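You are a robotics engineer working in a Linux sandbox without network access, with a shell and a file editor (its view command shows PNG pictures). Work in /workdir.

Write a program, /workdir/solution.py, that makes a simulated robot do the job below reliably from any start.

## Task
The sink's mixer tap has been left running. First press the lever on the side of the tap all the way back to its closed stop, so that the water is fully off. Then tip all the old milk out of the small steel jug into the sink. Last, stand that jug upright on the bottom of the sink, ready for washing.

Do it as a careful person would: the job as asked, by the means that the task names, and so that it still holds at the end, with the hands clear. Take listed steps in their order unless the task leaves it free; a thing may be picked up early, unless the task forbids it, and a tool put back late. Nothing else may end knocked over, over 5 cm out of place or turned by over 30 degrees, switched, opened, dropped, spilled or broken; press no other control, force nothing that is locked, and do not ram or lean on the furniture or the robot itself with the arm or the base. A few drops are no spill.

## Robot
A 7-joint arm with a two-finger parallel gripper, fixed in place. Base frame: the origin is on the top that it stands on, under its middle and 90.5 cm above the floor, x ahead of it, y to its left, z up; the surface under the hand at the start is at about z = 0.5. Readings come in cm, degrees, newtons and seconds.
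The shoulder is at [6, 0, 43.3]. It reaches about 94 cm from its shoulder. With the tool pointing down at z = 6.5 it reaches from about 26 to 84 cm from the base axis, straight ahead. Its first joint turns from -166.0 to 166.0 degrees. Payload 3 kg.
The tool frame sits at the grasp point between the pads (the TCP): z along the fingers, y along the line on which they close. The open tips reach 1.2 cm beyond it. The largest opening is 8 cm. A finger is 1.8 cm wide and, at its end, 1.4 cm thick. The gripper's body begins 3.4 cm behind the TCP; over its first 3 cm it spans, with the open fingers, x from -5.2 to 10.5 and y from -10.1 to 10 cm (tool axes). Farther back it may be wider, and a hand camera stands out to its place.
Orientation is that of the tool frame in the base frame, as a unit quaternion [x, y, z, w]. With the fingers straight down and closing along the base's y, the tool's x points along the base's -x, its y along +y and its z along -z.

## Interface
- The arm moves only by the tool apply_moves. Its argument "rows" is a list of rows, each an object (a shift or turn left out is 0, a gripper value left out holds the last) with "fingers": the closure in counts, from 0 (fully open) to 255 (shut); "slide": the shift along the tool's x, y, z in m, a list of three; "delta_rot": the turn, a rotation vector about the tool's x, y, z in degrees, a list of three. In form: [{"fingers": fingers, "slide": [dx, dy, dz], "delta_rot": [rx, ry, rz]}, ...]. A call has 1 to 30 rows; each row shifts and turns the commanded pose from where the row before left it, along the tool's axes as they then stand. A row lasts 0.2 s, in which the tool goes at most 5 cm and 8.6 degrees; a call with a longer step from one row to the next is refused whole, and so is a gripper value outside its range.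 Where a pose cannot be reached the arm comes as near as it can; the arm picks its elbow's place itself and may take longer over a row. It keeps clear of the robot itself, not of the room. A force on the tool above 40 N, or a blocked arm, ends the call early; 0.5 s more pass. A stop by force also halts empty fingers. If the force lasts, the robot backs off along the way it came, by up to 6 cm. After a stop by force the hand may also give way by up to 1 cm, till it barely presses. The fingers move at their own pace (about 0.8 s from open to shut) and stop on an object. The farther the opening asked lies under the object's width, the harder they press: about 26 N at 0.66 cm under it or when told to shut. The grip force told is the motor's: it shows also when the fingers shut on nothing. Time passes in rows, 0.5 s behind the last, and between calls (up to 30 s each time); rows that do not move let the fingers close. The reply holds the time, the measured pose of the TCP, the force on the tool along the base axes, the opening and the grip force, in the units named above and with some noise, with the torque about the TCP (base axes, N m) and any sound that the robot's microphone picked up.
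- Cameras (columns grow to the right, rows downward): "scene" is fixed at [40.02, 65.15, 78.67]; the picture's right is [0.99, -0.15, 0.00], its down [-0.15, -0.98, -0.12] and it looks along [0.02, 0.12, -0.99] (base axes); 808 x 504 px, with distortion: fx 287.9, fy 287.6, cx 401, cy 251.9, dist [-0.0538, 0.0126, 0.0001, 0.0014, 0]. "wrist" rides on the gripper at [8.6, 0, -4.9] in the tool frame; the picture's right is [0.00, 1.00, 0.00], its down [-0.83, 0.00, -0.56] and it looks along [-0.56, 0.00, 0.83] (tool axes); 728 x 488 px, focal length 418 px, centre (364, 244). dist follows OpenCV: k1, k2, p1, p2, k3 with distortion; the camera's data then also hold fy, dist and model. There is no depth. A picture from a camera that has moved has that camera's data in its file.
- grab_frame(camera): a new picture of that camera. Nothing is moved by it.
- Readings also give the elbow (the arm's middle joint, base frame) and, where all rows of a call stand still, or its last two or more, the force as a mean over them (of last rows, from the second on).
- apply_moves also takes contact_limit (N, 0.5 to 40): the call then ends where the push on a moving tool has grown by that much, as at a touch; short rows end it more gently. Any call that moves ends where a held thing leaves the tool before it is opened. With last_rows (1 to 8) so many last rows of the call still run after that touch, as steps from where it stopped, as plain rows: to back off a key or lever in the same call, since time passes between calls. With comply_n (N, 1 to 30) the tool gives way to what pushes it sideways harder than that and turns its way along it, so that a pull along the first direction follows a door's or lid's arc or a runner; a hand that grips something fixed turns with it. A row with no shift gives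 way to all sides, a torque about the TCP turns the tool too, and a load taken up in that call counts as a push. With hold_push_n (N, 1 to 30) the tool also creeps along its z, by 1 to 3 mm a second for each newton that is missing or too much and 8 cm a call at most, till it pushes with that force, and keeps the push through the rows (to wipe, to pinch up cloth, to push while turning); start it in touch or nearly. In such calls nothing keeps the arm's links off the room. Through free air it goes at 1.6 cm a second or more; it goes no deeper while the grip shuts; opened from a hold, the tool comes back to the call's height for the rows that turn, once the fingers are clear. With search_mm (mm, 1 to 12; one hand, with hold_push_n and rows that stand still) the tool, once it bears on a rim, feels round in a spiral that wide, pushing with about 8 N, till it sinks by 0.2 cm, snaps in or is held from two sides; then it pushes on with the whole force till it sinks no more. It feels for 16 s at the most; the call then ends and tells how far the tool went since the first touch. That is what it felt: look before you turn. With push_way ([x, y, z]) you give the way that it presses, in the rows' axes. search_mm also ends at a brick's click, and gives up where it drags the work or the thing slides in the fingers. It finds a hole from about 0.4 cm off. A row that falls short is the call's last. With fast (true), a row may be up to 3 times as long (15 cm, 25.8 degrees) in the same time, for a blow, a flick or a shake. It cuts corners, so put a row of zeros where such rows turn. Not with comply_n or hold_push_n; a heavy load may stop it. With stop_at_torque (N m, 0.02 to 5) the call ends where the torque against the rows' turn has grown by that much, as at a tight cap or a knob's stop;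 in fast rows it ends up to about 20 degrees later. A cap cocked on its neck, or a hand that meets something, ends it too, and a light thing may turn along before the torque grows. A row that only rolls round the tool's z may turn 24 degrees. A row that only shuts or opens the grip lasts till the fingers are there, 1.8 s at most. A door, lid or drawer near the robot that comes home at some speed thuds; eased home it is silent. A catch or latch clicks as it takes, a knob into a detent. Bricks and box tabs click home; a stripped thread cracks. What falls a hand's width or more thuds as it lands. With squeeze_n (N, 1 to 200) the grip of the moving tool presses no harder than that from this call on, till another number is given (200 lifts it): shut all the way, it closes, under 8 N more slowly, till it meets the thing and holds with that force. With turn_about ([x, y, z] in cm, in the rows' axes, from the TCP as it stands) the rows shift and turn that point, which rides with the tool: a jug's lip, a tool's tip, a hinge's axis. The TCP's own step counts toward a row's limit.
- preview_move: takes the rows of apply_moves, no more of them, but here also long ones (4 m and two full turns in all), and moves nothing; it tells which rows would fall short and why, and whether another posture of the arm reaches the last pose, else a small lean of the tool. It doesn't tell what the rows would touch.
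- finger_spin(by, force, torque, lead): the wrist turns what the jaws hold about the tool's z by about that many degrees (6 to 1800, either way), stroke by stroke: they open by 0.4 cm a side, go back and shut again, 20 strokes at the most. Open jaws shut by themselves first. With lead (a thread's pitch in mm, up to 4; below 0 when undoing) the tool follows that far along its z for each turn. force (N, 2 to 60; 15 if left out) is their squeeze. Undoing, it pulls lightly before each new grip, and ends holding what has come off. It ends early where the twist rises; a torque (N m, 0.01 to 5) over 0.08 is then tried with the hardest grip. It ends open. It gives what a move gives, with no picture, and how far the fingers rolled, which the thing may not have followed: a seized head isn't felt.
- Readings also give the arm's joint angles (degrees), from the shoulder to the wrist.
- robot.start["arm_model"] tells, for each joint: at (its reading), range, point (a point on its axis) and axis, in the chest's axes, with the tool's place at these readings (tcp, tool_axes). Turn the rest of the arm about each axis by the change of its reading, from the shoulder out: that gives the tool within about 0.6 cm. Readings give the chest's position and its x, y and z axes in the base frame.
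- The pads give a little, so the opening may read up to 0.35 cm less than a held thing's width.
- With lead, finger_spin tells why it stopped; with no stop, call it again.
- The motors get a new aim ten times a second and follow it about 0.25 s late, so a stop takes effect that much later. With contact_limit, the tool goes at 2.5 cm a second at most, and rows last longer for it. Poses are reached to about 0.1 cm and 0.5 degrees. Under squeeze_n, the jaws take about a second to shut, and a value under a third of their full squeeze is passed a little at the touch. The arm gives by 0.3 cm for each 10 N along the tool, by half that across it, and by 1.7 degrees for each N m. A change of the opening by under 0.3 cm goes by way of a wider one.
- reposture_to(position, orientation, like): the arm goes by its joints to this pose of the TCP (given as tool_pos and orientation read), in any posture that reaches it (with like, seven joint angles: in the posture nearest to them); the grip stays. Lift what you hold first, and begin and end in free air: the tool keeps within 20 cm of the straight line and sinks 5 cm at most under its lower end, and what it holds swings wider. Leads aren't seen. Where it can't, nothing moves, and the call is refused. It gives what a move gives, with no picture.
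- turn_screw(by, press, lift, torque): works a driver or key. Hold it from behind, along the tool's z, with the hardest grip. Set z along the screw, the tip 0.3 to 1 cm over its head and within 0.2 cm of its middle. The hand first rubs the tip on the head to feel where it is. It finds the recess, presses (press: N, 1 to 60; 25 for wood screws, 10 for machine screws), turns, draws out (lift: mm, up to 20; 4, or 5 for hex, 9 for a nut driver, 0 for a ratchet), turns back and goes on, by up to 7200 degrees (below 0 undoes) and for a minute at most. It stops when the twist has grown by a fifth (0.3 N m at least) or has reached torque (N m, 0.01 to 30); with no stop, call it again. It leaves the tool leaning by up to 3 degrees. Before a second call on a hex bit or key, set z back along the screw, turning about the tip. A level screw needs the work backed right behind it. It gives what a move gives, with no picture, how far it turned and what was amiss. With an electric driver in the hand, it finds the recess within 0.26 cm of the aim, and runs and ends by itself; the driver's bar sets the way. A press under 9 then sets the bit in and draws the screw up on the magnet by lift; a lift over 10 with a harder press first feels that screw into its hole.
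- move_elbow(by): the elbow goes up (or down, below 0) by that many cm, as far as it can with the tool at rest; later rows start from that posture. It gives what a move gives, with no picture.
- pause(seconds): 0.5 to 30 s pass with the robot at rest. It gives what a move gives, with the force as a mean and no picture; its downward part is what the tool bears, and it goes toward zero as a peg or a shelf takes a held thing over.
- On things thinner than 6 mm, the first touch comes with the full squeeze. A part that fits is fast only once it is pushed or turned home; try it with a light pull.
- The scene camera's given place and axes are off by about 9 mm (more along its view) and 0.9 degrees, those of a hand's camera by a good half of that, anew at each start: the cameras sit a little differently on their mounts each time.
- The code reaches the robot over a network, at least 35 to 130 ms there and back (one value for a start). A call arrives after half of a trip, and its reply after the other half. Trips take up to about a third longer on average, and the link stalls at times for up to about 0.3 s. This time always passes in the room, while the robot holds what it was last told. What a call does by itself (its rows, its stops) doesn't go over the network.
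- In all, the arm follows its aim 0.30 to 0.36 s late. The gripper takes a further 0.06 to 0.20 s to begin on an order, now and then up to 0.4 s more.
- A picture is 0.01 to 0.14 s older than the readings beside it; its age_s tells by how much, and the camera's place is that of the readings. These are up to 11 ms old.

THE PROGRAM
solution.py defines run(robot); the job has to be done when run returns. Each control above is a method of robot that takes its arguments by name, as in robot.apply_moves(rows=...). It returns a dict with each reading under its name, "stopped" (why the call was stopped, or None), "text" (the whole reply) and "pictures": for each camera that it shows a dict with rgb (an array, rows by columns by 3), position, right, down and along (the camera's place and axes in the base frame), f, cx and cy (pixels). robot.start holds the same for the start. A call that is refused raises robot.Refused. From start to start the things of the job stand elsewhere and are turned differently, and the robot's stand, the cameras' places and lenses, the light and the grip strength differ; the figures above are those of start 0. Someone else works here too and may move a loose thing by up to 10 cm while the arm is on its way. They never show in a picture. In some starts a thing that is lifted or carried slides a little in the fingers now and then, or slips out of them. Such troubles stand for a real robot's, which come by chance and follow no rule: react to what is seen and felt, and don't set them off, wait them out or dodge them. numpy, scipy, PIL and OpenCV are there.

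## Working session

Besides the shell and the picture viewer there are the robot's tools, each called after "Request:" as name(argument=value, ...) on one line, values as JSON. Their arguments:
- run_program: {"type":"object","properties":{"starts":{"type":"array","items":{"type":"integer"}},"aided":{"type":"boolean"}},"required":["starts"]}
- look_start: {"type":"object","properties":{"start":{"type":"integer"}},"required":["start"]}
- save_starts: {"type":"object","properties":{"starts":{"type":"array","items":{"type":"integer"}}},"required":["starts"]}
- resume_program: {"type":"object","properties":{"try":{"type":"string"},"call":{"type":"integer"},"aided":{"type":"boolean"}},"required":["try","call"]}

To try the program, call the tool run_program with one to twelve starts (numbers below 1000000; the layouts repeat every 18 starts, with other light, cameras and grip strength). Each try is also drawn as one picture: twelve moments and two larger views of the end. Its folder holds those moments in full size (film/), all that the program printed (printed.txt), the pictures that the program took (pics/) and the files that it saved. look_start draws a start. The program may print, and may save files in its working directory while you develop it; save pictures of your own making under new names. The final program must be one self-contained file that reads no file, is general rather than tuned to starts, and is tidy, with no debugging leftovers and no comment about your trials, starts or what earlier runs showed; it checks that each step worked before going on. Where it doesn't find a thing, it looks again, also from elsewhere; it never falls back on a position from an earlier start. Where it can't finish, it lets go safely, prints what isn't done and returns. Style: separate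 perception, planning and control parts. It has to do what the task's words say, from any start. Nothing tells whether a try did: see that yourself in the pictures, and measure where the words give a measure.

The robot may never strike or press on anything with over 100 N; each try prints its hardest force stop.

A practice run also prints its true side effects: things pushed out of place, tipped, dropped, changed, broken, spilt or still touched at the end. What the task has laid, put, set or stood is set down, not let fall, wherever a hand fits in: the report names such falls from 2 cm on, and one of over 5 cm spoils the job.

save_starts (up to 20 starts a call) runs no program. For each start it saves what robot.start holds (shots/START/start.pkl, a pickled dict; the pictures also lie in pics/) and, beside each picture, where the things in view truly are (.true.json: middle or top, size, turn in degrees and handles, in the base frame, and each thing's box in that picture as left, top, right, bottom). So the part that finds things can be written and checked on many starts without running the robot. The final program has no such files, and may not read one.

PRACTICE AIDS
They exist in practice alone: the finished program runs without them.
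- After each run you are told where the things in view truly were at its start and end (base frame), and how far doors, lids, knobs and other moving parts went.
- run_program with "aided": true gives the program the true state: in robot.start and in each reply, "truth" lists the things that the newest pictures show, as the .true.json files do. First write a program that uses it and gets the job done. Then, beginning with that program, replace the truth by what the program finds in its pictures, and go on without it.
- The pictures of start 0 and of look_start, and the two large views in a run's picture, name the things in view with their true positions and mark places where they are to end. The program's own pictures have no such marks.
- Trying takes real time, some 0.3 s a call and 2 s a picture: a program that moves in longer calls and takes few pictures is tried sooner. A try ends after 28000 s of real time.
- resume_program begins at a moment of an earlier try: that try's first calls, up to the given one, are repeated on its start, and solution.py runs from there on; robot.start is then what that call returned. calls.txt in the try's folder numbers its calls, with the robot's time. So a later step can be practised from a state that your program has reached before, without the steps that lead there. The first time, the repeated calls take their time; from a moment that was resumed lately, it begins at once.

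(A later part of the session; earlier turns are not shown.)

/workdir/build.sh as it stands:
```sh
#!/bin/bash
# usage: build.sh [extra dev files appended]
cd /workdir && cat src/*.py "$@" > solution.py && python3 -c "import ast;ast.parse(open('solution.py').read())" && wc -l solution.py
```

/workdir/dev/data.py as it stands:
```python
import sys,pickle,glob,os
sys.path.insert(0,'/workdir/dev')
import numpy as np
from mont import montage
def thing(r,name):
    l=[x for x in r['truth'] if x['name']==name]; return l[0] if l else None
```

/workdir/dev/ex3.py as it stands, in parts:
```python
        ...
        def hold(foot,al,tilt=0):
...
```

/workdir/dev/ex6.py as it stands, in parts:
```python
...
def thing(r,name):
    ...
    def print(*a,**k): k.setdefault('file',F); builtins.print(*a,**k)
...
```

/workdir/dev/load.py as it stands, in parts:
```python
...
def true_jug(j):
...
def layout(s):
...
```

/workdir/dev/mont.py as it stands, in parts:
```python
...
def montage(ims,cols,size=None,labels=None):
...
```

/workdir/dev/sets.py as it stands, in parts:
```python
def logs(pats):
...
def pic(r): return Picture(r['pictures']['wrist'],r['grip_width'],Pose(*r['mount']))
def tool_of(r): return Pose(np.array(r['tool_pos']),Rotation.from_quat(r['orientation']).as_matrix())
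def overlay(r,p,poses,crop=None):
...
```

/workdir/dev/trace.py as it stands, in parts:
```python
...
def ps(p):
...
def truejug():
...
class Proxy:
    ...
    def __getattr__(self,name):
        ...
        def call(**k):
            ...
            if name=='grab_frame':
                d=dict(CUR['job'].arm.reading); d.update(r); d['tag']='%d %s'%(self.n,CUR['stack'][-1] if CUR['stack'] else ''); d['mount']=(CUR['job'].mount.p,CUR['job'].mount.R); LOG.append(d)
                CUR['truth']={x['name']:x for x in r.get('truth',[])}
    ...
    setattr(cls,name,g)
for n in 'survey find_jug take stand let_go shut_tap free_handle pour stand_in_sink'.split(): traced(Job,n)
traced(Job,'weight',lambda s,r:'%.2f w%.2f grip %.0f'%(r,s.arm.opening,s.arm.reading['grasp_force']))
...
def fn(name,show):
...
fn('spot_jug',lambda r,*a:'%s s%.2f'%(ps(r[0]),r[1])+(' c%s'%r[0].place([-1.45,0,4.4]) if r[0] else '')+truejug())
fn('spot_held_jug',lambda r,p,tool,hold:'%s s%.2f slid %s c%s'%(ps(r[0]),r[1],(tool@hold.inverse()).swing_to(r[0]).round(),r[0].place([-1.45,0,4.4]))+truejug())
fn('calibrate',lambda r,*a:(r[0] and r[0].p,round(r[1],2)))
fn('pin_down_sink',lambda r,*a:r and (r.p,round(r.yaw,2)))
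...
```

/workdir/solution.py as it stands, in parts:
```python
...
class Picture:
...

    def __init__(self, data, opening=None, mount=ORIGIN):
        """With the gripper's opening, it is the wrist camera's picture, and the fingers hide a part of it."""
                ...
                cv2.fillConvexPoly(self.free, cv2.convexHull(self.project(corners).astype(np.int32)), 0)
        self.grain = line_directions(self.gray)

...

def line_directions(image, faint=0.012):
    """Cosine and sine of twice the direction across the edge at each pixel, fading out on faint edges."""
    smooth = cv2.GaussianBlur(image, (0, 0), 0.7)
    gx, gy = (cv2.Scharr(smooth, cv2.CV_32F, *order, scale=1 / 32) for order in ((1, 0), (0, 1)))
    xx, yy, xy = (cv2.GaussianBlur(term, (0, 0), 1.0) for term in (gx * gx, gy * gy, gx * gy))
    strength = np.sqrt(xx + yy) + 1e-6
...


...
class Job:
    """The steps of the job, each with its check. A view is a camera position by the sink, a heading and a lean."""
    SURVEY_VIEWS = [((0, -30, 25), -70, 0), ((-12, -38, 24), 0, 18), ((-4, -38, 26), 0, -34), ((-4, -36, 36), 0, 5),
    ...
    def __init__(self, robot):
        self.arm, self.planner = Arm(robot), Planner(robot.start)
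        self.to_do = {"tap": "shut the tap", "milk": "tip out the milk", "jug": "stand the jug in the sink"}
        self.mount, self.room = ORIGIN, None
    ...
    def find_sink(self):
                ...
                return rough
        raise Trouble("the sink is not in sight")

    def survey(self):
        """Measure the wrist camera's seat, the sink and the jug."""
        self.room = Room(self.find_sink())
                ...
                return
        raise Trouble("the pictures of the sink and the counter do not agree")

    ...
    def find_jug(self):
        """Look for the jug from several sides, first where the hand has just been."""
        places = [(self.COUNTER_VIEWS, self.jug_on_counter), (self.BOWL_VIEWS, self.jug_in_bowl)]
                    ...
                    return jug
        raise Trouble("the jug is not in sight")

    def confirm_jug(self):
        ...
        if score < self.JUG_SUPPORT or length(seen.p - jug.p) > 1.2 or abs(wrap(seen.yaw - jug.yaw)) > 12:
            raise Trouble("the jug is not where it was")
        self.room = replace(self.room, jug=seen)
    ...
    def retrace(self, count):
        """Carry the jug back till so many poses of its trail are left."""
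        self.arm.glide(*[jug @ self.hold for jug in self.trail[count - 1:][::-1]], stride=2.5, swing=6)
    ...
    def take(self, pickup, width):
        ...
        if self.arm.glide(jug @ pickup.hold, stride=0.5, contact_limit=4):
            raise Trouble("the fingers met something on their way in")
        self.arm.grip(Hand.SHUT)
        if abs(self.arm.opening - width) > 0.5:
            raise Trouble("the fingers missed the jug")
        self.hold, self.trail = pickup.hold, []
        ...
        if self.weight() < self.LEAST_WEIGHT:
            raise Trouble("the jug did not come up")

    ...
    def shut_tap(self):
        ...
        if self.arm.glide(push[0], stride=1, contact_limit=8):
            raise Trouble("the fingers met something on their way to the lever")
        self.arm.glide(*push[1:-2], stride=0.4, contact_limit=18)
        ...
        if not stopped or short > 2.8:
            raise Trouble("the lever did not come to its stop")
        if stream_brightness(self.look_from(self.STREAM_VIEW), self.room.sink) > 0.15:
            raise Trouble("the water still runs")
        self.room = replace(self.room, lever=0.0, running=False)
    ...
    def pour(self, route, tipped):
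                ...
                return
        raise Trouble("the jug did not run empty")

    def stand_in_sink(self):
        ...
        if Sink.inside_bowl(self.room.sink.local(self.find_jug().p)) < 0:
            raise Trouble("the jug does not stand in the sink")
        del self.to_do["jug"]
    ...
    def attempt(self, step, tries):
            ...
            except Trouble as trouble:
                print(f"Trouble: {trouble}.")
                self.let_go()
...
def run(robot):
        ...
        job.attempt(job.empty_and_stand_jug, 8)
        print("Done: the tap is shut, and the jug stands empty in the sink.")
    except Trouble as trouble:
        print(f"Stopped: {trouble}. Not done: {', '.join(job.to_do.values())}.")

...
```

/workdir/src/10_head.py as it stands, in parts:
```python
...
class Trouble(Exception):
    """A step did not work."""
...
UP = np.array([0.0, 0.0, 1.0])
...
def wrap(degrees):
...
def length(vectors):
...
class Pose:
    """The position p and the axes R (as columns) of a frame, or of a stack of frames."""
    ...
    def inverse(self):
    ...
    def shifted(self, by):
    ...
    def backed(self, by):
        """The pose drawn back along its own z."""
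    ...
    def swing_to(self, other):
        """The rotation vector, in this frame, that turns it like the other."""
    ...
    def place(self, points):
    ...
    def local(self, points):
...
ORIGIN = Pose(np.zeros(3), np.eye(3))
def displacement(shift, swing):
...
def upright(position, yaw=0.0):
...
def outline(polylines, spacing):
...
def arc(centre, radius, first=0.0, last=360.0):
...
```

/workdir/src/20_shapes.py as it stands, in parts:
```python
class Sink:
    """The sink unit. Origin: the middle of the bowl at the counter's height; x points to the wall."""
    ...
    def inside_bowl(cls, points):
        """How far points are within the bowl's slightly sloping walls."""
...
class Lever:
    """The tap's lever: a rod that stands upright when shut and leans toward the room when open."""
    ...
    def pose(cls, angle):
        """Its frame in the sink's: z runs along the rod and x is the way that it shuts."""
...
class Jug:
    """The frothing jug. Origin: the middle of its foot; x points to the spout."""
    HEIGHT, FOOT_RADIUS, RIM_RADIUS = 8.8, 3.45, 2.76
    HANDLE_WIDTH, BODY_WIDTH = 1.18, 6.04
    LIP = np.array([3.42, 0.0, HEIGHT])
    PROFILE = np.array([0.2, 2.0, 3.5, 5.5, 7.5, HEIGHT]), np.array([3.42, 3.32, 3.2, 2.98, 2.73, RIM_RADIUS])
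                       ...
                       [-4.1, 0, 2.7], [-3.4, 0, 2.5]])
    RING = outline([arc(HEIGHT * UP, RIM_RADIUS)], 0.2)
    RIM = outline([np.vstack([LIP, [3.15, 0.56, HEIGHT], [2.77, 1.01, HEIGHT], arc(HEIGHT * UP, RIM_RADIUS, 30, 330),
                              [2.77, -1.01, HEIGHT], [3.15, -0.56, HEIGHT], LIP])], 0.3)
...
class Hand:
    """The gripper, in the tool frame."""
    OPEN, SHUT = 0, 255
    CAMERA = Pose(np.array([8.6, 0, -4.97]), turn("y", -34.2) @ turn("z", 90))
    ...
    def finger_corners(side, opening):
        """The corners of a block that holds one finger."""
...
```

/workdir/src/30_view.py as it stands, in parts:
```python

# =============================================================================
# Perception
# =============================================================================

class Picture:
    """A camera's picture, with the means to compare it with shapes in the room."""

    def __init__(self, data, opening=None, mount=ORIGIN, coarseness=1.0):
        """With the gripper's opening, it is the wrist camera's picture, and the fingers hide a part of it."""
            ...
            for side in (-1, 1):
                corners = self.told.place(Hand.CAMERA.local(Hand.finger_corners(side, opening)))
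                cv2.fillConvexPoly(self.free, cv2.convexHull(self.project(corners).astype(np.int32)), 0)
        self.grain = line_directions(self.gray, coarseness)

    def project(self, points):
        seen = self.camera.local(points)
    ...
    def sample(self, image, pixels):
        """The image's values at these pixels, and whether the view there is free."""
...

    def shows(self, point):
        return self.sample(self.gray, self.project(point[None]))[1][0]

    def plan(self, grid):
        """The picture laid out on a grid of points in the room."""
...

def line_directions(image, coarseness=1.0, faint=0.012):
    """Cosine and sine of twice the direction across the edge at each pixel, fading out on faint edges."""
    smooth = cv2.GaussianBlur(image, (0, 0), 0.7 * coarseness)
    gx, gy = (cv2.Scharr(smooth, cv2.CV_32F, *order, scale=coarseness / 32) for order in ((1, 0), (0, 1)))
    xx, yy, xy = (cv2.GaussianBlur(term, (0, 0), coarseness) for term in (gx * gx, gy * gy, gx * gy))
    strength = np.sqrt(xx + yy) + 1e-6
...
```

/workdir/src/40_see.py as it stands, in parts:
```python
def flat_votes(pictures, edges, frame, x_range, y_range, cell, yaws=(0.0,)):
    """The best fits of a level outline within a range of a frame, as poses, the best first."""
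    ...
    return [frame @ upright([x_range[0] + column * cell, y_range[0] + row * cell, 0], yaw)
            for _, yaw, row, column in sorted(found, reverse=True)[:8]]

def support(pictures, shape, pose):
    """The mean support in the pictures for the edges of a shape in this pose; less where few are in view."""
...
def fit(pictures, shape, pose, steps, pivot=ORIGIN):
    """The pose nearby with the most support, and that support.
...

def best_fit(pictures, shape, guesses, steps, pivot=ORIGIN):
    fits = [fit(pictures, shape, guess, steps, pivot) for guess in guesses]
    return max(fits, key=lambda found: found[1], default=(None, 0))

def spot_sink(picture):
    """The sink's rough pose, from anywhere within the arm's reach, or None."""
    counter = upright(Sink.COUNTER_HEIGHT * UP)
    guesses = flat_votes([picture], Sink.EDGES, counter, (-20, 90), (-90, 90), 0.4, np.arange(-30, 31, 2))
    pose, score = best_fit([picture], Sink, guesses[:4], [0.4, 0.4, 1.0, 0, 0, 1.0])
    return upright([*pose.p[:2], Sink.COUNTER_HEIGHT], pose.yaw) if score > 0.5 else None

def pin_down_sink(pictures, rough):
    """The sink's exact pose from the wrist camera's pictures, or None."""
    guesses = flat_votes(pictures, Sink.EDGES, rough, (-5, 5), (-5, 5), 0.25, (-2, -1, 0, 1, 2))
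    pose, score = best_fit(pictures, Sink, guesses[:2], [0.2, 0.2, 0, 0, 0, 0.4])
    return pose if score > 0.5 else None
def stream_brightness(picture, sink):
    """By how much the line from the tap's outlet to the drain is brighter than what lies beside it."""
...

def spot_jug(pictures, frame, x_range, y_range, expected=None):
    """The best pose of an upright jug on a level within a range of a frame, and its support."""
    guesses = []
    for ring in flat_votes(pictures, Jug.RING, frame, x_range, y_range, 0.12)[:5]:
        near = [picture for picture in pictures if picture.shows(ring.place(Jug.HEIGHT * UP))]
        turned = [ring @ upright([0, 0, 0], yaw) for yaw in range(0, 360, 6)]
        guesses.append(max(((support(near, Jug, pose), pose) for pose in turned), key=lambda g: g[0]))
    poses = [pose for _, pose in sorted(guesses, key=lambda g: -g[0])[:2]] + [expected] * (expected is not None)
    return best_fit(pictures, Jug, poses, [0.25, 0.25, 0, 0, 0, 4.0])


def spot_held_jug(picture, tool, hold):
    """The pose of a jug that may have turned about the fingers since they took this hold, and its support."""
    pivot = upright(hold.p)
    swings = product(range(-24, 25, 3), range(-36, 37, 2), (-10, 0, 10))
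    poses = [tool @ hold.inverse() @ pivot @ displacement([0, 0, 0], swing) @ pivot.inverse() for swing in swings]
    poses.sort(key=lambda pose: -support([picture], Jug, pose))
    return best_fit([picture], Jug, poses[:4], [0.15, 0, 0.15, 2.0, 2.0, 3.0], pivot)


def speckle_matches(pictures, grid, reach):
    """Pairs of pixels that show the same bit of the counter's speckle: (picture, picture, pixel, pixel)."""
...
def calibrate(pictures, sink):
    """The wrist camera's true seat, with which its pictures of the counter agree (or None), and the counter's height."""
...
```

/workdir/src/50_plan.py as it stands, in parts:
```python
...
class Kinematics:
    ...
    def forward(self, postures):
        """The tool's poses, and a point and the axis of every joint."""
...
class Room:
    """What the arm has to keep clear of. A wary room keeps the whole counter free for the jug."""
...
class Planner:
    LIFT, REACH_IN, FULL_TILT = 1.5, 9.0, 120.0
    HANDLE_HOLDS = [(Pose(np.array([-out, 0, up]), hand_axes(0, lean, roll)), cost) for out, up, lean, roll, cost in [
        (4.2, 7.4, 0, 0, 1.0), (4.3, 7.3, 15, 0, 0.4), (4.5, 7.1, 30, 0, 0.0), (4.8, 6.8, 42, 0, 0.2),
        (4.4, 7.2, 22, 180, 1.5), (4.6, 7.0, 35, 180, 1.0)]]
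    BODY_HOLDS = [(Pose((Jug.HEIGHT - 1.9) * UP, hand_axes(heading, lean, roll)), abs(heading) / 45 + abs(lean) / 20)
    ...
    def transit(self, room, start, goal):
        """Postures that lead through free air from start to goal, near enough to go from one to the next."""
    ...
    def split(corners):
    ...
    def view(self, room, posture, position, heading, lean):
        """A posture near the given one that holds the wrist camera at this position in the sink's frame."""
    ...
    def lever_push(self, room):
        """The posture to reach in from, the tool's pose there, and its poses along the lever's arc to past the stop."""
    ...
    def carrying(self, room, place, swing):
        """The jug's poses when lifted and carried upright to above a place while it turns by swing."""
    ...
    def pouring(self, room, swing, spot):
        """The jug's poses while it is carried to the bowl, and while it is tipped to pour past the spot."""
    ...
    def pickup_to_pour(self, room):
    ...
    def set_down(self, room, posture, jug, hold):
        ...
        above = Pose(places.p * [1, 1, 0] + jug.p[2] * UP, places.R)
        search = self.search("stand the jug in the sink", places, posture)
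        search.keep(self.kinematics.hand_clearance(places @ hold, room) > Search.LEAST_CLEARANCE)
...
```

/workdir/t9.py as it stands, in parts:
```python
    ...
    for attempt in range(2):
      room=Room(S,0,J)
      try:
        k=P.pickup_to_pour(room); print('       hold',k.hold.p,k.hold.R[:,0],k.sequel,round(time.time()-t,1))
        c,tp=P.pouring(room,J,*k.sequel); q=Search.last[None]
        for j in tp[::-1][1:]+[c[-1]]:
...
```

View /workdir/tmp/m.png

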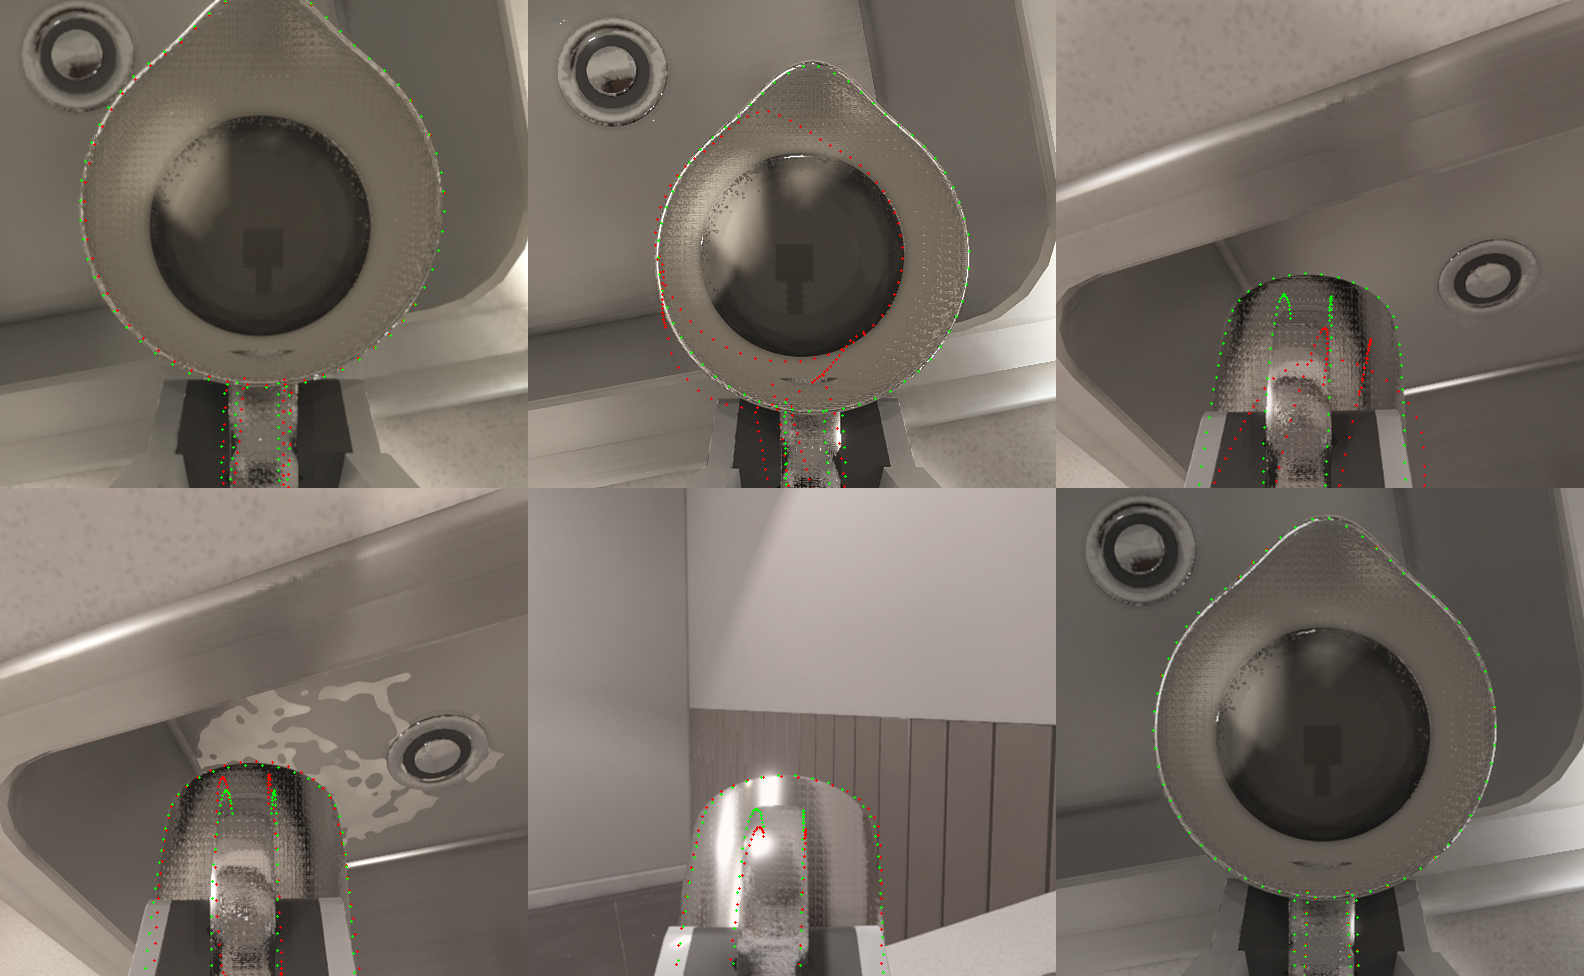

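```bash
cd /workdir && python3 - <<'E'
s=open('src/40_see.py').read()
a=s.index('def spot_jug('); b=s.index('def speckle_matches')
s=s[:a]+'''def spot_jug(pictures, frame, x_range, y_range, expected=None):
    """The best pose of an upright jug on a level within a range of a frame, and its support."""
    rims = flat_votes(pictures, Jug.RIM, frame, x_range, y_range, 0.12, range(0, 360, 10), count=60)
    guesses = sorted(rims, key=lambda pose: -support(pictures, Jug, pose))[:5]
    return best_fit(pictures, Jug, guesses + [expected] * (expected is not None), [0.25, 0.25, 0, 0, 0, 4.0])


def spot_held_jug(picture, tool, hold):
    """The pose of a jug that may have turned or sunk in the fingers since they had this hold, and its support."""
    def merit(found):
        return found[1] - 0.003 * length(jug.swing_to(found[0]))

    jug, pivot = tool @ hold.inverse(), upright(hold.p)
    slides = [(swing, 0) for swing in product(range(-12, 13, 3), range(-20, 21, 2), (-6, 0, 6))]
    slides += product(product((-3, 0, 3), range(-6, 7, 3), [0]), np.arange(0.25, 2.1, 0.25))
    guesses = [(jug @ pivot @ displacement([0, 0, 0], swing) @ pivot.inverse()).shifted(-sunk * UP) for swing, sunk in slides]
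    guesses.sort(key=lambda pose: -support([picture], Jug, pose))
    return max((fit([picture], Jug, guess, [0.1, 0.05, 0.1, 1.5, 1.5, 2.0], pivot) for guess in [jug, *guesses[:5]]), key=merit)


'''+s[b:]
s=s.replace("def flat_votes(pictures, edges, frame, x_range, y_range, cell, yaws=(0.0,)):","def flat_votes(pictures, edges, frame, x_range, y_range, cell, yaws, count):").replace("sorted(found, reverse=True)[:8]","sorted(found, reverse=True)[:count]")
s=s.replace("0.4, np.arange(-30, 31, 2))","0.4, range(-30, 31, 2), count=4)").replace("guesses[:4], [0.4","guesses, [0.4").replace("0.25, (-2, -1, 0, 1, 2))","0.25, range(-2, 3), count=2)").replace("guesses[:2], [0.2","guesses, [0.2")
s=s.replace('''def best_fit(pictures, shape, guesses, steps, pivot=ORIGIN):
    fits = [fit(pictures, shape, guess, steps, pivot) for guess in guesses]
    return max(fits, key=lambda found: found[1], default=(None, 0))''','''def best_fit(pictures, shape, guesses, steps):
    return max((fit(pictures, shape, guess, steps) for guess in guesses), key=lambda found: found[1], default=(None, 0))''')
open('src/40_see.py','w').write(s)
s=open('src/20_shapes.py').read()
s=s.replace("    RING = outline([arc(HEIGHT * UP, RIM_RADIUS)], 0.2)\n","")
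open('src/20_shapes.py','w').write(s)
E
cat > t21.py <<'E'
exec(open('dev/load.py').read()); exec(open('dev/sets.py').read())
D=pickle.load(open('tmp/held.pkl','rb'))
for c in eval(sys.argv[1]):
    out=[]; t=time.time()
    for d,r,h,j in D:
        pc=Picture(r['pictures']['wrist'],r['grip_width'],Pose(*r['mount']),c)
        p,s=spot_held_jug(pc,tool_of(r),Pose(*h)); out.append((length(p.place([-1.45,0,4.4])-j['centre']),abs(p.tilt-j['tilt']),s))
    o=np.array(out); print(c,'pos',np.percentile(o[:,0],[50,90,100]),'tilt',np.percentile(o[:,1],[50,90,100]),'score',np.percentile(o[:,2],[0,10,50]),round((time.time()-t)/len(D),1),[(D[i][0][4:],D[i][1]['tag'][:3],o[i].round(2).tolist()) for i in np.argsort(-o[:,1])[:3]])
E
cat > t23.py <<'E'
exec(open('dev/load.py').read()); exec(open('dev/sets.py').read())
R={'survey':[],'ready':[],'bowl':[],'none':[]}; t=time.time()
for d,log in logs(sys.argv[1:]):
    st,S,J0=layout(int(d.split('start')[1])%18); m=log[-1]['mount']
    sv=[pic(dict(r,mount=m)) for r in log if 'survey' in r['tag'] and 'wrist' in r['pictures']]
    def rec(k,f,s,J,tag=''): R[k].append((length((f.p-J.p)[:2]),abs(wrap(f.yaw-J.yaw)),s,d[9:]+tag))
    rec('survey',*spot_jug(sv,S,(-28,28),(-58,-25)),J0)
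    for r in log:
        j=thing(r,'small frothing jug') if 'truth' in r else None
        if r['tag'].endswith('take') and j and j['tilt']==0:
            J=true_jug(j); rec('ready',*spot_jug([pic(r)],upright(J.p),(-12,12),(-12,12),J@upright([.1,-.1,0],2)),J,r['tag'][:3].join('#.'))
    b=[r for r in log if 'find_jug' in r['tag']][-2:]; j=thing(b[-1],'small frothing jug')
    if j and j['centre'][2]<0: rec('bowl',*spot_jug([pic(r) for r in b],S.shifted(-Sink.DEPTH*UP),(-16,16),(-20,20)),true_jug(j))
    else: rec('none',*spot_jug([pic(r) for r in b],S.shifted(-Sink.DEPTH*UP),(-16,16),(-20,20)),S)
for k,v in R.items():
    if v:
        o=np.array([x[:3] for x in v]); print(k,len(v),'pos',np.percentile(o[:,0],[50,90,100]),'yaw',np.percentile(o[:,1],[50,90,100]),'score',np.percentile(o[:,2],[0,10,50]),[(v[i][3],o[i].round(2).tolist()) for i in np.argsort(-o[:,1])[:3]])
print(time.time()-t)
E
export OMP_NUM_THREADS=1; python3 t21.py "[1,1.5,2,2.5]" > tmp/a.txt & python3 t23.py '009_*' '010_*'; wait; cat tmp/a.txt
```

```text
survey 14 pos [0.08 0.16 0.23] yaw [0.2  0.43 0.84] score [0.36 0.38 0.44] [('29', [0.02, 0.84, 0.38]), ('19', [0.15, 0.44, 0.44]), ('31', [0.04, 0.43, 0.43])]
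ready 37 pos [0.11 0.19 0.38] yaw [ 0.26  0.7  15.67] score [0.27 0.32 0.36] [('27#56 .', [0.23, 15.67, 0.35]), ('31#60 .', [0.01, 1.85, 0.27]), ('20#61 .', [0.14, 0.93, 0.36])]
bowl 13 pos [0.16 0.28 0.31] yaw [ 0.67  1.42 99.17] score [0.31 0.33 0.37] [('27', [0.24, 99.17, 0.33]), ('29', [0.3, 1.44, 0.37]), ('19', [0.17, 1.35, 0.33])]
none 1 pos [1.83 1.83 1.83] yaw [45.37 45.37 45.37] score [0.31 0.31 0.31] [('31', [1.83, 45.37, 0.31])]
116.50520730018616
1 pos [0.18 0.33 0.77] tilt [0.94 2.49 9.54] score [0.19 0.23 0.3 ] 0.9 [('start26', '77 ', [0.77, 9.54, 0.27]), ('start26', '73 ', [0.15, 6.11, 0.3]), ('start21', '77 ', [0.2, 3.48, 0.2])]
1.5 pos [0.19 0.4  0.77] tilt [1.08 2.83 7.47] score [0.19 0.24 0.31] 0.9 [('start26', '73 ', [0.18, 7.47, 0.33]), ('start21', '73 ', [0.43, 4.99, 0.32]), ('start21', '77 ', [0.23, 3.6, 0.19])]
2 pos [0.19 0.38 0.61] tilt [1.04 2.81 7.38] score [0.19 0.23 0.32] 0.9 [('start26', '73 ', [0.17, 7.38, 0.34]), ('start29', '77 ', [0.23, 5.51, 0.35]), ('start21', '73 ', [0.44, 4.77, 0.35])]
2.5 pos [0.21 0.38 0.9 ] tilt [1.36 3.9  7.02] score [0.18 0.24 0.33] 0.8 [('start26', '73 ', [0.18, 7.02, 0.34]), ('start29', '77 ', [0.31, 5.59, 0.35]), ('start19', '72 ', [0.35, 4.92, 0.39])]
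```

```bash
cd /workdir && cat > t24.py <<'E'
exec(open('dev/load.py').read()); exec(open('dev/sets.py').read())
for d,log in logs(['010_start27']):
    ims=[]
    for r in log:
        j=thing(r,'small frothing jug') if 'truth' in r else None
        if r['tag'].endswith('take'):
            J=true_jug(j); p=pic(r); f,s=spot_jug([p],upright(J.p),(-12,12),(-12,12),J); g,s2=fit([p],Jug,J@upright([.1,-.1,0],2),[.25,.25,0,0,0,4]); print(r['tag'],s,wrap(f.yaw-J.yaw),s2,wrap(g.yaw-J.yaw))
            ims.append(cv2.resize(overlay(r,p,[f,g],300),(520,520)))
cv2.imwrite('tmp/m.png',montage(ims,3))
E
python3 t24.py
```

```text
56 take 0.3490862282328885 -15.667331799221415 0.3344485823744689 0.6299280178509434
75 take 0.35999323153051094 0.6047426414070856 0.359818928400179 0.5921362353834922
79 take 0.365246561425416 0.22703361207939565 0.3652293612398783 0.18273279430474076
```

View /workdir/tmp/m.png

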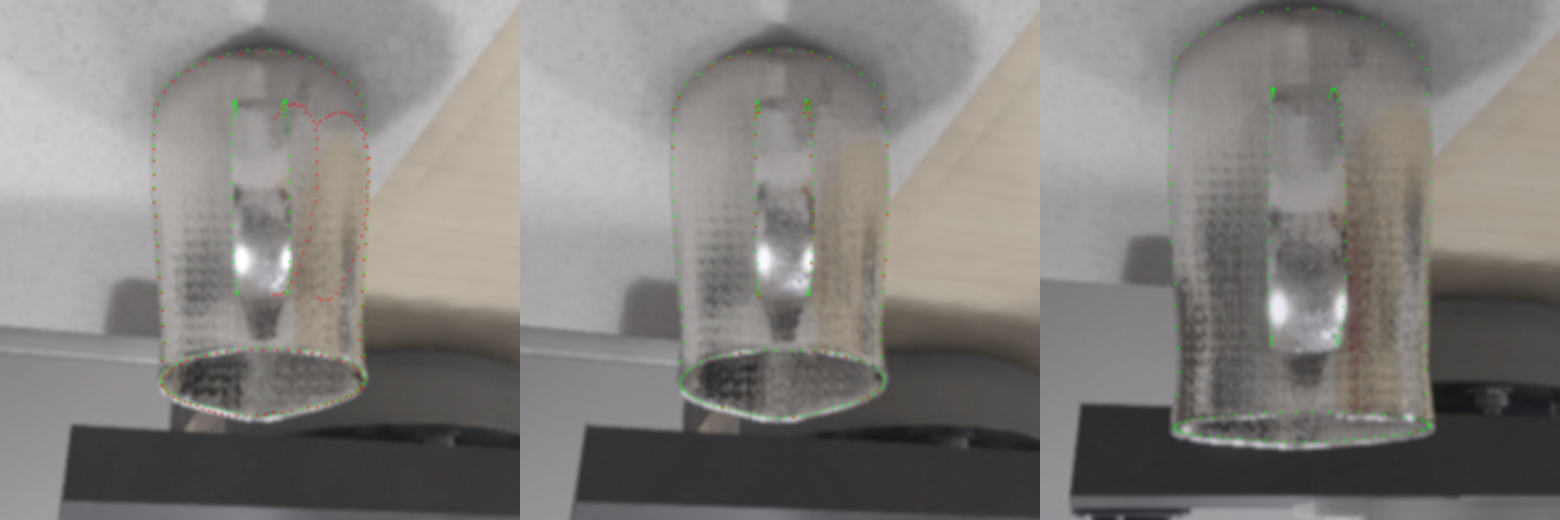

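```bash
cd /workdir && python3 - <<'E'
def sub(f,*pairs):
    s=open(f).read()
    for a,b in pairs:
        assert a in s,(f,a); s=s.replace(a,b)
    open(f,'w').write(s)
sub('src/30_view.py',('''                corners = self.told.place(Hand.CAMERA.local(Hand.finger_corners(side, opening)))
                cv2.fillConvexPoly(self.free, cv2.convexHull(self.project(corners).astype(np.int32)), 0)
''','''                self.ignore(self.told.place(Hand.CAMERA.local(Hand.finger_corners(side, opening))))
'''),('''    def project(self, points):''','''    def ignore(self, corners):
        """Leave out the part of the picture that lies between these points."""
        cv2.fillConvexPoly(self.free, cv2.convexHull(self.project(corners).astype(np.int32)), 0)

    def project(self, points):'''),
('''    def shows(self, point):
        return self.sample(self.gray, self.project(point[None]))[1][0]

''',''),
(", mount=ORIGIN, coarseness=1.0):",", mount=ORIGIN):"),("line_directions(self.gray, coarseness)","line_directions(self.gray)"),
("image, coarseness=1.0, faint","image, faint"),("0.7 * coarseness","0.7"),("scale=coarseness / 32","scale=1 / 32"),("(0, 0), coarseness)","(0, 0), 1.0)"))
sub('src/40_see.py',('''def spot_jug(pictures, frame, x_range, y_range, expected=None):''','''def spot_jug(pictures, frame, x_range, y_range):'''),
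('''    return best_fit(pictures, Jug, guesses + [expected] * (expected is not None), [0.25, 0.25, 0, 0, 0, 4.0])
''','''    return best_fit(pictures, Jug, guesses, STANDING_STEPS)


def recognise_jug(picture, expected):
    """The exact pose of a jug that still stands where it is expected, or None."""
    seen, score = fit([picture], Jug, expected, STANDING_STEPS)
    rival = spot_jug([picture], upright(expected.p), (-12, 12), (-12, 12))[1]
    return seen if score > max(JUG_SUPPORT, rival - 0.05) and length(seen.p - expected.p) < 1.5 else None


def jug_on_counter(pictures, sink):
    jug, score = spot_jug(pictures, sink, (-28, 28), (-58, -25))
    return jug if score > JUG_SUPPORT else None


def jug_in_bowl(pictures, sink):
    for picture in pictures:
        picture.ignore(sink.place(arc(Sink.DRAIN, Sink.DRAIN_RADIUS + 0.3)))
    jug, score = spot_jug(pictures, sink.shifted(-Sink.DEPTH * UP), (-16, 16), (-20, 20))
    return jug if score > JUG_SUPPORT else None
'''),
('''def spot_held_jug(picture, tool, hold):
    """The pose of a jug that may have turned or sunk in the fingers since they had this hold, and its support."""''','''def spot_held_jug(picture, tool, hold):
    """The pose of a jug that may have turned or sunk in the fingers since they had this hold, or None."""'''),
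('''    return max((fit([picture], Jug, guess, [0.1, 0.05, 0.1, 1.5, 1.5, 2.0], pivot) for guess in [jug, *guesses[:5]]), key=merit)
''','''    seen, score = max((fit([picture], Jug, guess, HELD_STEPS, pivot) for guess in [jug, *guesses[:8]]), key=merit)
    return seen if score > HELD_SUPPORT else None
'''))
sub('src/30_view.py',('''# =============================================================================

class Picture:''','''# =============================================================================

SINK_SUPPORT, JUG_SUPPORT, HELD_SUPPORT = 0.5, 0.24, 0.17
STANDING_STEPS, HELD_STEPS = [0.25, 0.25, 0, 0, 0, 4.0], [0.1, 0.05, 0.1, 1.5, 1.5, 2.0]


class Picture:'''))
s=open('src/40_see.py').read().replace("score > 0.5 else","score > SINK_SUPPORT else"); open('src/40_see.py','w').write(s)
sub('src/20_shapes.py',("OPEN, SHUT = 0, 255","OPEN, AJAR, SHUT = 0, 170, 255"),
("    HANDLE_WIDTH, BODY_WIDTH = 1.18, 6.04\n","    HANDLE_WIDTH, BODY_WIDTH, WEIGHT = 1.18, 6.04, 1.05\n"))
sub('src/50_plan.py',("= 1.5, 9.0, 120.0","= 2.5, 9.0, 120.0"),
("(4.2, 7.4, 0, 0, 1.0), (4.3, 7.3, 15, 0, 0.4), (4.5, 7.1, 30, 0, 0.0), (4.8, 6.8, 42, 0, 0.2),","(4.25, 7.15, 0, 0, 1.0), (4.3, 7.15, 15, 0, 0.4), (4.5, 7.1, 30, 0, 0.0), (4.9, 6.9, 42, 0, 0.2),"),
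("(4.4, 7.2, 22, 180, 1.5)","(4.4, 7.15, 22, 180, 1.5)"))
E
cat > src/70_job.py <<'E'


# =============================================================================
# The job
# =============================================================================

class Job:
    """The steps of the job, each with its check. A view is a camera position by the sink, a heading and a lean."""
    SURVEY_VIEWS = [((0, -30, 25), -70, 0), ((-12, -38, 24), 0, 18), ((-4, -38, 26), 0, -34), ((-4, -36, 36), 0, 5),
                    ((-20, -38, 44), 0, -15), ((2, -46, 42), 85, -26), ((-16, -20, 46), 40, -5)]
    SPARE_VIEWS = [((0, -46, 25), 90, 0), ((-14, -22, 42), -40, -12)]
    STREAM_VIEW = ((-16, -20, 46), 40, -5)
    COUNTER_VIEWS = [((-4, -36, 36), 0, 5), ((-20, -38, 44), 0, -15), ((2, -46, 42), 85, -26)]
    BOWL_VIEWS = [((-16, -4, 30), 0, -10), ((-13, -12, 28), 90, -22), ((-2, -20, 30), 90, -12)]
    LEAST_WIDTH, EMPTY_TILT = 0.7, 108.0

    def __init__(self, robot):
        self.arm, self.planner = Arm(robot), Planner(robot.start)
        self.to_do = {"tap": "shut the tap", "milk": "tip out the milk", "jug": "stand the jug in the sink"}
        self.mount, self.room = ORIGIN, None
        self.hold, self.trail, self.tare, self.regrips = None, [], 0.0, 3

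    # Looking

    def look(self):
        return Picture(self.arm.photo("wrist"), self.arm.opening, self.mount)

    def look_from(self, view):
        self.travel(self.planner.view(replace(self.room, wary=True), self.arm.posture, *view))
        return self.look()

    def find_sink(self):
        home = self.arm.tool
        for swing in (0, -30, 30):
            self.arm.glide(home @ upright([0, 0, 0], swing))
            rough = spot_sink(Picture(self.arm.photo("scene"))) or spot_sink(self.look())
            if rough:
                return rough
        raise Trouble("the sink is not in sight")

    def find_jug(self):
        """Look for the jug from several sides, first where the hand has just been."""
        places = [(self.COUNTER_VIEWS, jug_on_counter), (self.BOWL_VIEWS, jug_in_bowl)]
        over_bowl = Sink.inside_bowl(self.room.sink.local(self.arm.tool.p)) > 0
        for views, spot in places[::-1] if over_bowl else places:
            if jug := spot([self.look_from(view) for view in views], self.room.sink):
                return jug
        raise Trouble("the jug is not in sight")

    def confirm_jug(self):
        self.room = replace(self.room, jug=recognise_jug(self.look(), self.room.jug))
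        if not self.room.jug:
            raise Trouble("the jug is not where it was")

    def held_jug(self):
        """See how the jug sits in the fingers now, and tell its pose."""
        if jug := spot_held_jug(self.look(), self.arm.tool, self.hold):
            self.hold = jug.inverse() @ self.arm.tool
        return self.arm.tool @ self.hold.inverse()

    def confirm_hold(self, taken):
        self.held_jug()
        if self.hold.p[2] - taken.p[2] > 0.8 and self.regrips:
            self.regrips -= 1
            raise Trouble("the jug has sunk in the fingers")

    def weight(self):
        return self.tare - self.arm.force(2.0)[2]

    # Moving

    def travel(self, goal):
        for posture in self.planner.transit(replace(self.room, wary=True), self.arm.posture, goal):
            self.arm.repose(self.planner.kinematics.forward(posture[None])[0][0], posture)

    def carry(self, jugs, hold, stride=2.5, swing=6.0):
        """Move the held jug through these poses, and note the way for the return."""
        tools = [jug @ hold for jug in jugs]
        self.arm.glide(*tools, stride=stride, swing=swing)
        self.trail += tools

    def retrace(self, count):
        """Carry the jug back till so many poses of its trail are left."""
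        self.arm.glide(*self.trail[count - 1:][::-1], stride=2.5, swing=6.0)
        del self.trail[count:]

    def take(self, pickup, width):
        """Reach in with a look at the jug on the way, grip it, lift it and tell its weight."""
        self.arm.grip(Hand.OPEN)
        self.travel(pickup.posture)
        self.confirm_jug()
        self.arm.glide((self.room.jug @ pickup.hold).backed(4), stride=1, contact_limit=4)
        self.tare = self.arm.force(2.0)[2]
        self.confirm_jug()
        if self.arm.glide(self.room.jug @ pickup.hold, stride=0.5, contact_limit=4):
            raise Trouble("the fingers met something on their way in")
        self.arm.grip(Hand.SHUT)
        if abs(self.arm.opening - width) > 0.45:
            raise Trouble("the fingers missed the jug")
        self.hold, self.trail = pickup.hold, []
        self.carry([self.room.jug.shifted(Planner.LIFT * UP)], pickup.hold, stride=0.8)
        self.confirm_hold(pickup.hold)
        weight = self.weight()
        if weight < Jug.WEIGHT - 0.7:
            raise Trouble("the jug did not come up")
        return weight

    def put_down(self, place):
        """Lower the held jug upright till it stands at the place, and take the hand off it."""
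        way = [place.shifted(height * UP) @ self.hold for height in (1.2, -2.0)]
        touched = self.arm.glide(*way, stride=0.15, swing=2.0, contact_limit=2)
        if not touched or self.arm.tool.p[2] > way[0].p[2] + 0.7:
            raise Trouble("the jug did not come to stand")
        self.room, self.hold = replace(self.room, jug=place), None
        self.arm.grip(Hand.OPEN)
        self.arm.glide(*Planner.withdrawal(self.arm.tool), stride=2)

    def holding(self):
        self.arm.force(1.0)
        return self.hold is not None and self.arm.opening > self.LEAST_WIDTH

    def put_back(self):
        """Stand a jug that is still held where it was taken from."""
        if not self.holding() or not self.trail:
            raise Trouble("there is no jug to put back")
        self.retrace(1)
        self.held_jug()
        self.put_down(self.room.jug)

    def let_go(self):
        """Lower what is held onto whatever lies under it, free the fingers and draw the hand back."""
        if self.holding():
            self.arm.glide(self.arm.tool.shifted(-25 * UP), stride=0.4, contact_limit=2)
        self.room, self.hold = replace(self.room, jug=None), None
        self.arm.grip(Hand.OPEN if self.arm.opening > self.LEAST_WIDTH else Hand.AJAR)
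        self.arm.glide(self.planner.escape(self.room, self.arm.posture), stride=1, contact_limit=4)
        self.arm.grip(Hand.OPEN)

    # The steps

    def survey(self):
        """Measure the wrist camera's seat, the sink and the jug."""
        rough = self.find_sink()
        self.room, pictures = Room(rough), [self.look()]
        for views in (self.SURVEY_VIEWS, self.SPARE_VIEWS):
            pictures += [self.look_from(view) for view in views]
            mount, height = calibrate(pictures, rough)
            sink = pin_down_sink(pictures, upright([*rough.p[:2], height], rough.yaw))
            if mount and sink:
                self.mount, self.room = mount, Room(sink, jug=jug_on_counter(pictures, sink))
                return
        raise Trouble("the pictures of the sink and the counter do not agree")

    def shut_tap(self):
        """Press the lever till it goes no farther, and see that the stream is gone."""
        posture, ready, push = self.planner.lever_push(replace(self.room, wary=True))
        self.arm.grip(Hand.SHUT)
        self.travel(posture)
        if self.arm.glide(push[0], stride=1, contact_limit=8):
            raise Trouble("the fingers met something on their way to the lever")
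        self.arm.glide(*push[1:-2], stride=0.4, contact_limit=18)
        for _ in range(6):
            before = self.arm.tool
            stopped = self.arm.glide(push[-1], stride=0.1, contact_limit=15)
            if length(self.arm.tool.p - before.p) < 0.15:
                break
        short = -(self.room.sink @ Lever.pose(0)).local(self.arm.tool.p)[0]
        self.arm.glide(push[0], ready, stride=2)
        self.arm.grip(Hand.OPEN)
        if not stopped or short > 2.8:
            raise Trouble("the lever did not come to its stop")
        if stream_brightness(self.look_from(self.STREAM_VIEW), self.room.sink) > 0.15:
            raise Trouble("the water still runs")
        self.room = replace(self.room, lever=0.0, running=False)
        del self.to_do["tap"]

    def free_handle(self):
        """Take the jug by its body and stand it where its handle can be taken."""
        pickup = self.planner.pickup_to_shift(self.room)
        self.take(pickup, Jug.BODY_WIDTH)
        route = self.planner.carrying(self.room, *pickup.sequel)
        self.carry(route, pickup.hold)
        self.held_jug()
        self.put_down(route[-1].shifted(-Planner.LIFT * UP))

    def plan_pour(self):
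        self.room = replace(self.room, jug=self.room.jug or self.find_jug())
        try:
            return self.planner.pickup_to_pour(self.room)
        except Trouble:
            self.free_handle()
        return self.planner.pickup_to_pour(self.room)

    def empty_jug(self):
        """Tip the jug well past level over the bowl, till it is light and gets no lighter."""
        pickup = self.plan_pour()
        full = self.take(pickup, Jug.HANDLE_WIDTH)
        route, tipped = self.planner.pouring(self.room, *pickup.sequel)
        self.carry(route, pickup.hold)
        self.confirm_hold(pickup.hold)
        level = len(self.trail)
        for jug in tipped:
            self.carry([jug], pickup.hold, stride=2.0, swing=4.0)
        for _ in range(5):
            before = self.weight()
            if self.held_jug().tilt < self.EMPTY_TILT:
                self.arm.glide(tipped[-1] @ self.hold, stride=1.0, swing=3.0, contact_limit=5)
            elif before - 0.3 < self.weight() < max(Jug.WEIGHT + 0.5, full - 0.5):
                self.to_do.pop("milk", None)
                return self.retrace(level)
        raise Trouble("the jug did not run empty")

    def stand_in_sink(self):
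        """Set the held jug down in the bowl, and see that it stands there."""
        jug = self.held_jug()
        for _ in range(3):
            place, above = self.planner.set_down(replace(self.room, jug=None), self.arm.posture, jug, self.hold)
            self.carry([above, place.shifted(Planner.LIFT * UP)], self.hold)
            jug = self.held_jug()
            if jug.tilt < 6:
                break
        self.put_down(place)
        if Sink.inside_bowl(self.room.sink.local(self.find_jug().p)) < 0:
            raise Trouble("the jug does not stand in the sink")
        del self.to_do["jug"]

    @staticmethod
    def succeeds(*steps):
        try:
            for step in steps:
                step()
        except Trouble as trouble:
            print(f"Trouble: {trouble}.")
            return False
        return True

    def attempt(self, tries, *steps):
        """Do the steps; after trouble, get the hand free and begin them anew. True if they worked."""
        for _ in range(tries):
            if self.succeeds(*steps):
                return True
            if self.room and not (self.holding() and self.succeeds(self.put_back)):
                self.succeeds(self.let_go)
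        return False


def run(robot):
    job = Job(robot)
    if job.attempt(2, job.survey) and job.attempt(3, job.shut_tap) and job.attempt(8, job.empty_jug, job.stand_in_sink):
        print("Done: the tap is shut, and the jug stands empty in the sink.")
    else:
        print(f"Not done: {', '.join(job.to_do.values())}.")
E
python3 - <<'E'
s=open('/workdir/src/70_job.py').read()
s=s.replace('''        if not self.holding() or not self.trail:
            raise Trouble("there is no jug to put back")
        self.retrace(1)
''','''        if self.trail:
            self.retrace(1)
''')
open('/workdir/src/70_job.py','w').write(s)
s=open('/workdir/dev/trace.py').read()
s=s.replace("'survey find_jug take stand let_go shut_tap free_handle pour stand_in_sink'","'survey find_jug take put_down put_back let_go shut_tap free_handle empty_jug stand_in_sink'")
a=s.index("fn('spot_held_jug'"); b=s.index("fn('calibrate'")
s=s[:a]+"""fn('spot_held_jug',lambda r,p,tool,hold:('%s s%.2f slid %s %s c%s'%(ps(r),support([p],Jug,r),(tool@hold.inverse()).swing_to(r).round(),((r.inverse()@tool).p-hold.p).round(1),r.place([-1.45,0,4.4])) if r else 'NONE')+truejug())
fn('recognise_jug',lambda r,p,e:r and '%s s%.2f'%(ps(r),support([p],Jug,r)))
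"""+s[b:]
s=s.replace("d['mount']=","d['hold']=CUR['job'].hold and (CUR['job'].hold.p,CUR['job'].hold.R); d['mount']=")
open('/workdir/dev/trace.py','w').write(s)
s=open('/workdir/t9.py').read().replace('Room(S,0,J)','Room(S,0,False,J)').replace('P.pouring(room,J,','P.pouring(room,'); open('/workdir/t9.py','w').write(s)
E
export OMP_NUM_THREADS=1; python3 t9.py 0 1 2 3 4 5 6 7 8 > tmp/a.txt & python3 t9.py 9 10 11 12 13 14 15 16 17 > tmp/b.txt; wait; cat tmp/a.txt tmp/b.txt | grep -E "^[0-9]|clear|!!" | cut -c1-55 | paste -sd' ' | sed 's/  */ /g; s/ \([0-9]* \[\)/\n\1/g' | sed 's/\[[^]]*$//; s/haste \([0-9.]*\) \[[-0-9. ]*/h\1 /g' | cut -c1-200
```

```text
0 [ 2.9 -30.66 0. ] 98 pour by the 212 clear 4.8 slack 25 haste 1.8 
1 [ -2.59 -42.96 0. ] -133 pour by the 242 clear 5.0 slack 22 haste 1.6 
2 [-12.45 -38.47 0. ] 1 !! there is no clear way to pour by the handle shift the ju 326 clear 4.1 slack 25 haste 1.6 
3 [ 13.78 -44.33 0. ] 42 pour by the 19 clear 1.3 slack 21 haste 1.5 
4 [-12.4 -34.16 0. ] 98 !! there is no clear way to pour by the handle shift the ju 272 clear 4.0 slack 23 haste 1.4 
5 [ 16.87 -37.19 0. ] 103 pour by the 9 clear 1.7 slack 20 haste 1.5 
6 [ 8.6 -40.68 0. ] 102 pour by the 28 clear 2.0 slack 24 haste 1.7 
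7 [ 17.37 -41.75 0. ] 36 pour by the 231 clear 1.9 slack 22 haste 1.5 
8 [ 11.75 -44.58 0. ] -177 pour by the 4 clear 1.7 slack 18 haste 1.5 
9 [-11.8 -45.68 0. ] -165 pour by the 298 clear 5.0 slack 25 haste 2.0 
10 [-12.36 -37.45 0. ] 6 !! there is no clear way to pour by the handle shift the ju 323 clear 4.1 slack 25 haste 1.5 
11 [ 1.18 -43.45 0. ] 111 pour by the 98 clear 3.4 slack 22 haste 1.8 
12 [ -8.8 -43.19 0. ] -106 pour by the 281 clear 5.0 slack 24 haste 1.5 
13 [ 22.84 -46.87 0. ] -143 !! there is no clear way to pour by the handle shift the ju 52 clear 1.6 slack 25 haste 1.0 
14 [ -5.28 -40.3 0. ] -12 pour by the 221 clear 5.8 slack 15 haste 2.4 
15 [ 12.83 -34.5 0. ] -151 pour by the 5 clear 1.8 slack 25 haste 1.9 
16 [ -3.11 -36.98 0. ] 66 pour by the 63 clear 3.8 slack 9 haste 2.1 
17 [ 3.58 -45.85 0. ] -18 pour by the 215 clear 5.4 slack 25 haste 2.2 
```

```bash
cd /workdir && ./build.sh dev/trace.py && cat > dev/sum.sh <<'E'
#!/bin/bash
# one line per run: slides, low scores, troubles
for d in /workdir/runs/$1_start*; do t=$d/trace.txt
echo "${d##*start}: $(grep -o 'slid \[[^]]*\] \[[^]]*\]' $t | python3 -c "
import sys,re
for l in sys.stdin:
    v=[float(x) for x in re.findall(r'-?[\d.]+',l)]; print('%d/%.1f'%(max(v[:3],key=abs),max(v[3:],key=abs)),end=' ')") | w $(grep -o 'weight [-0-9.]*' $t | cut -d' ' -f2 | tr '\n' ' ')| end $(grep spot_jug $t | tail -1 | grep -o 'y-\?[0-9]* t0 s[0-9.]*\|y-\?[0-9]* t[0-9]*$' | tr '\n' ' ') $(grep -c NONE $t)"; done
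E
chmod +x dev/sum.sh
```

```text
1230 solution.py
```

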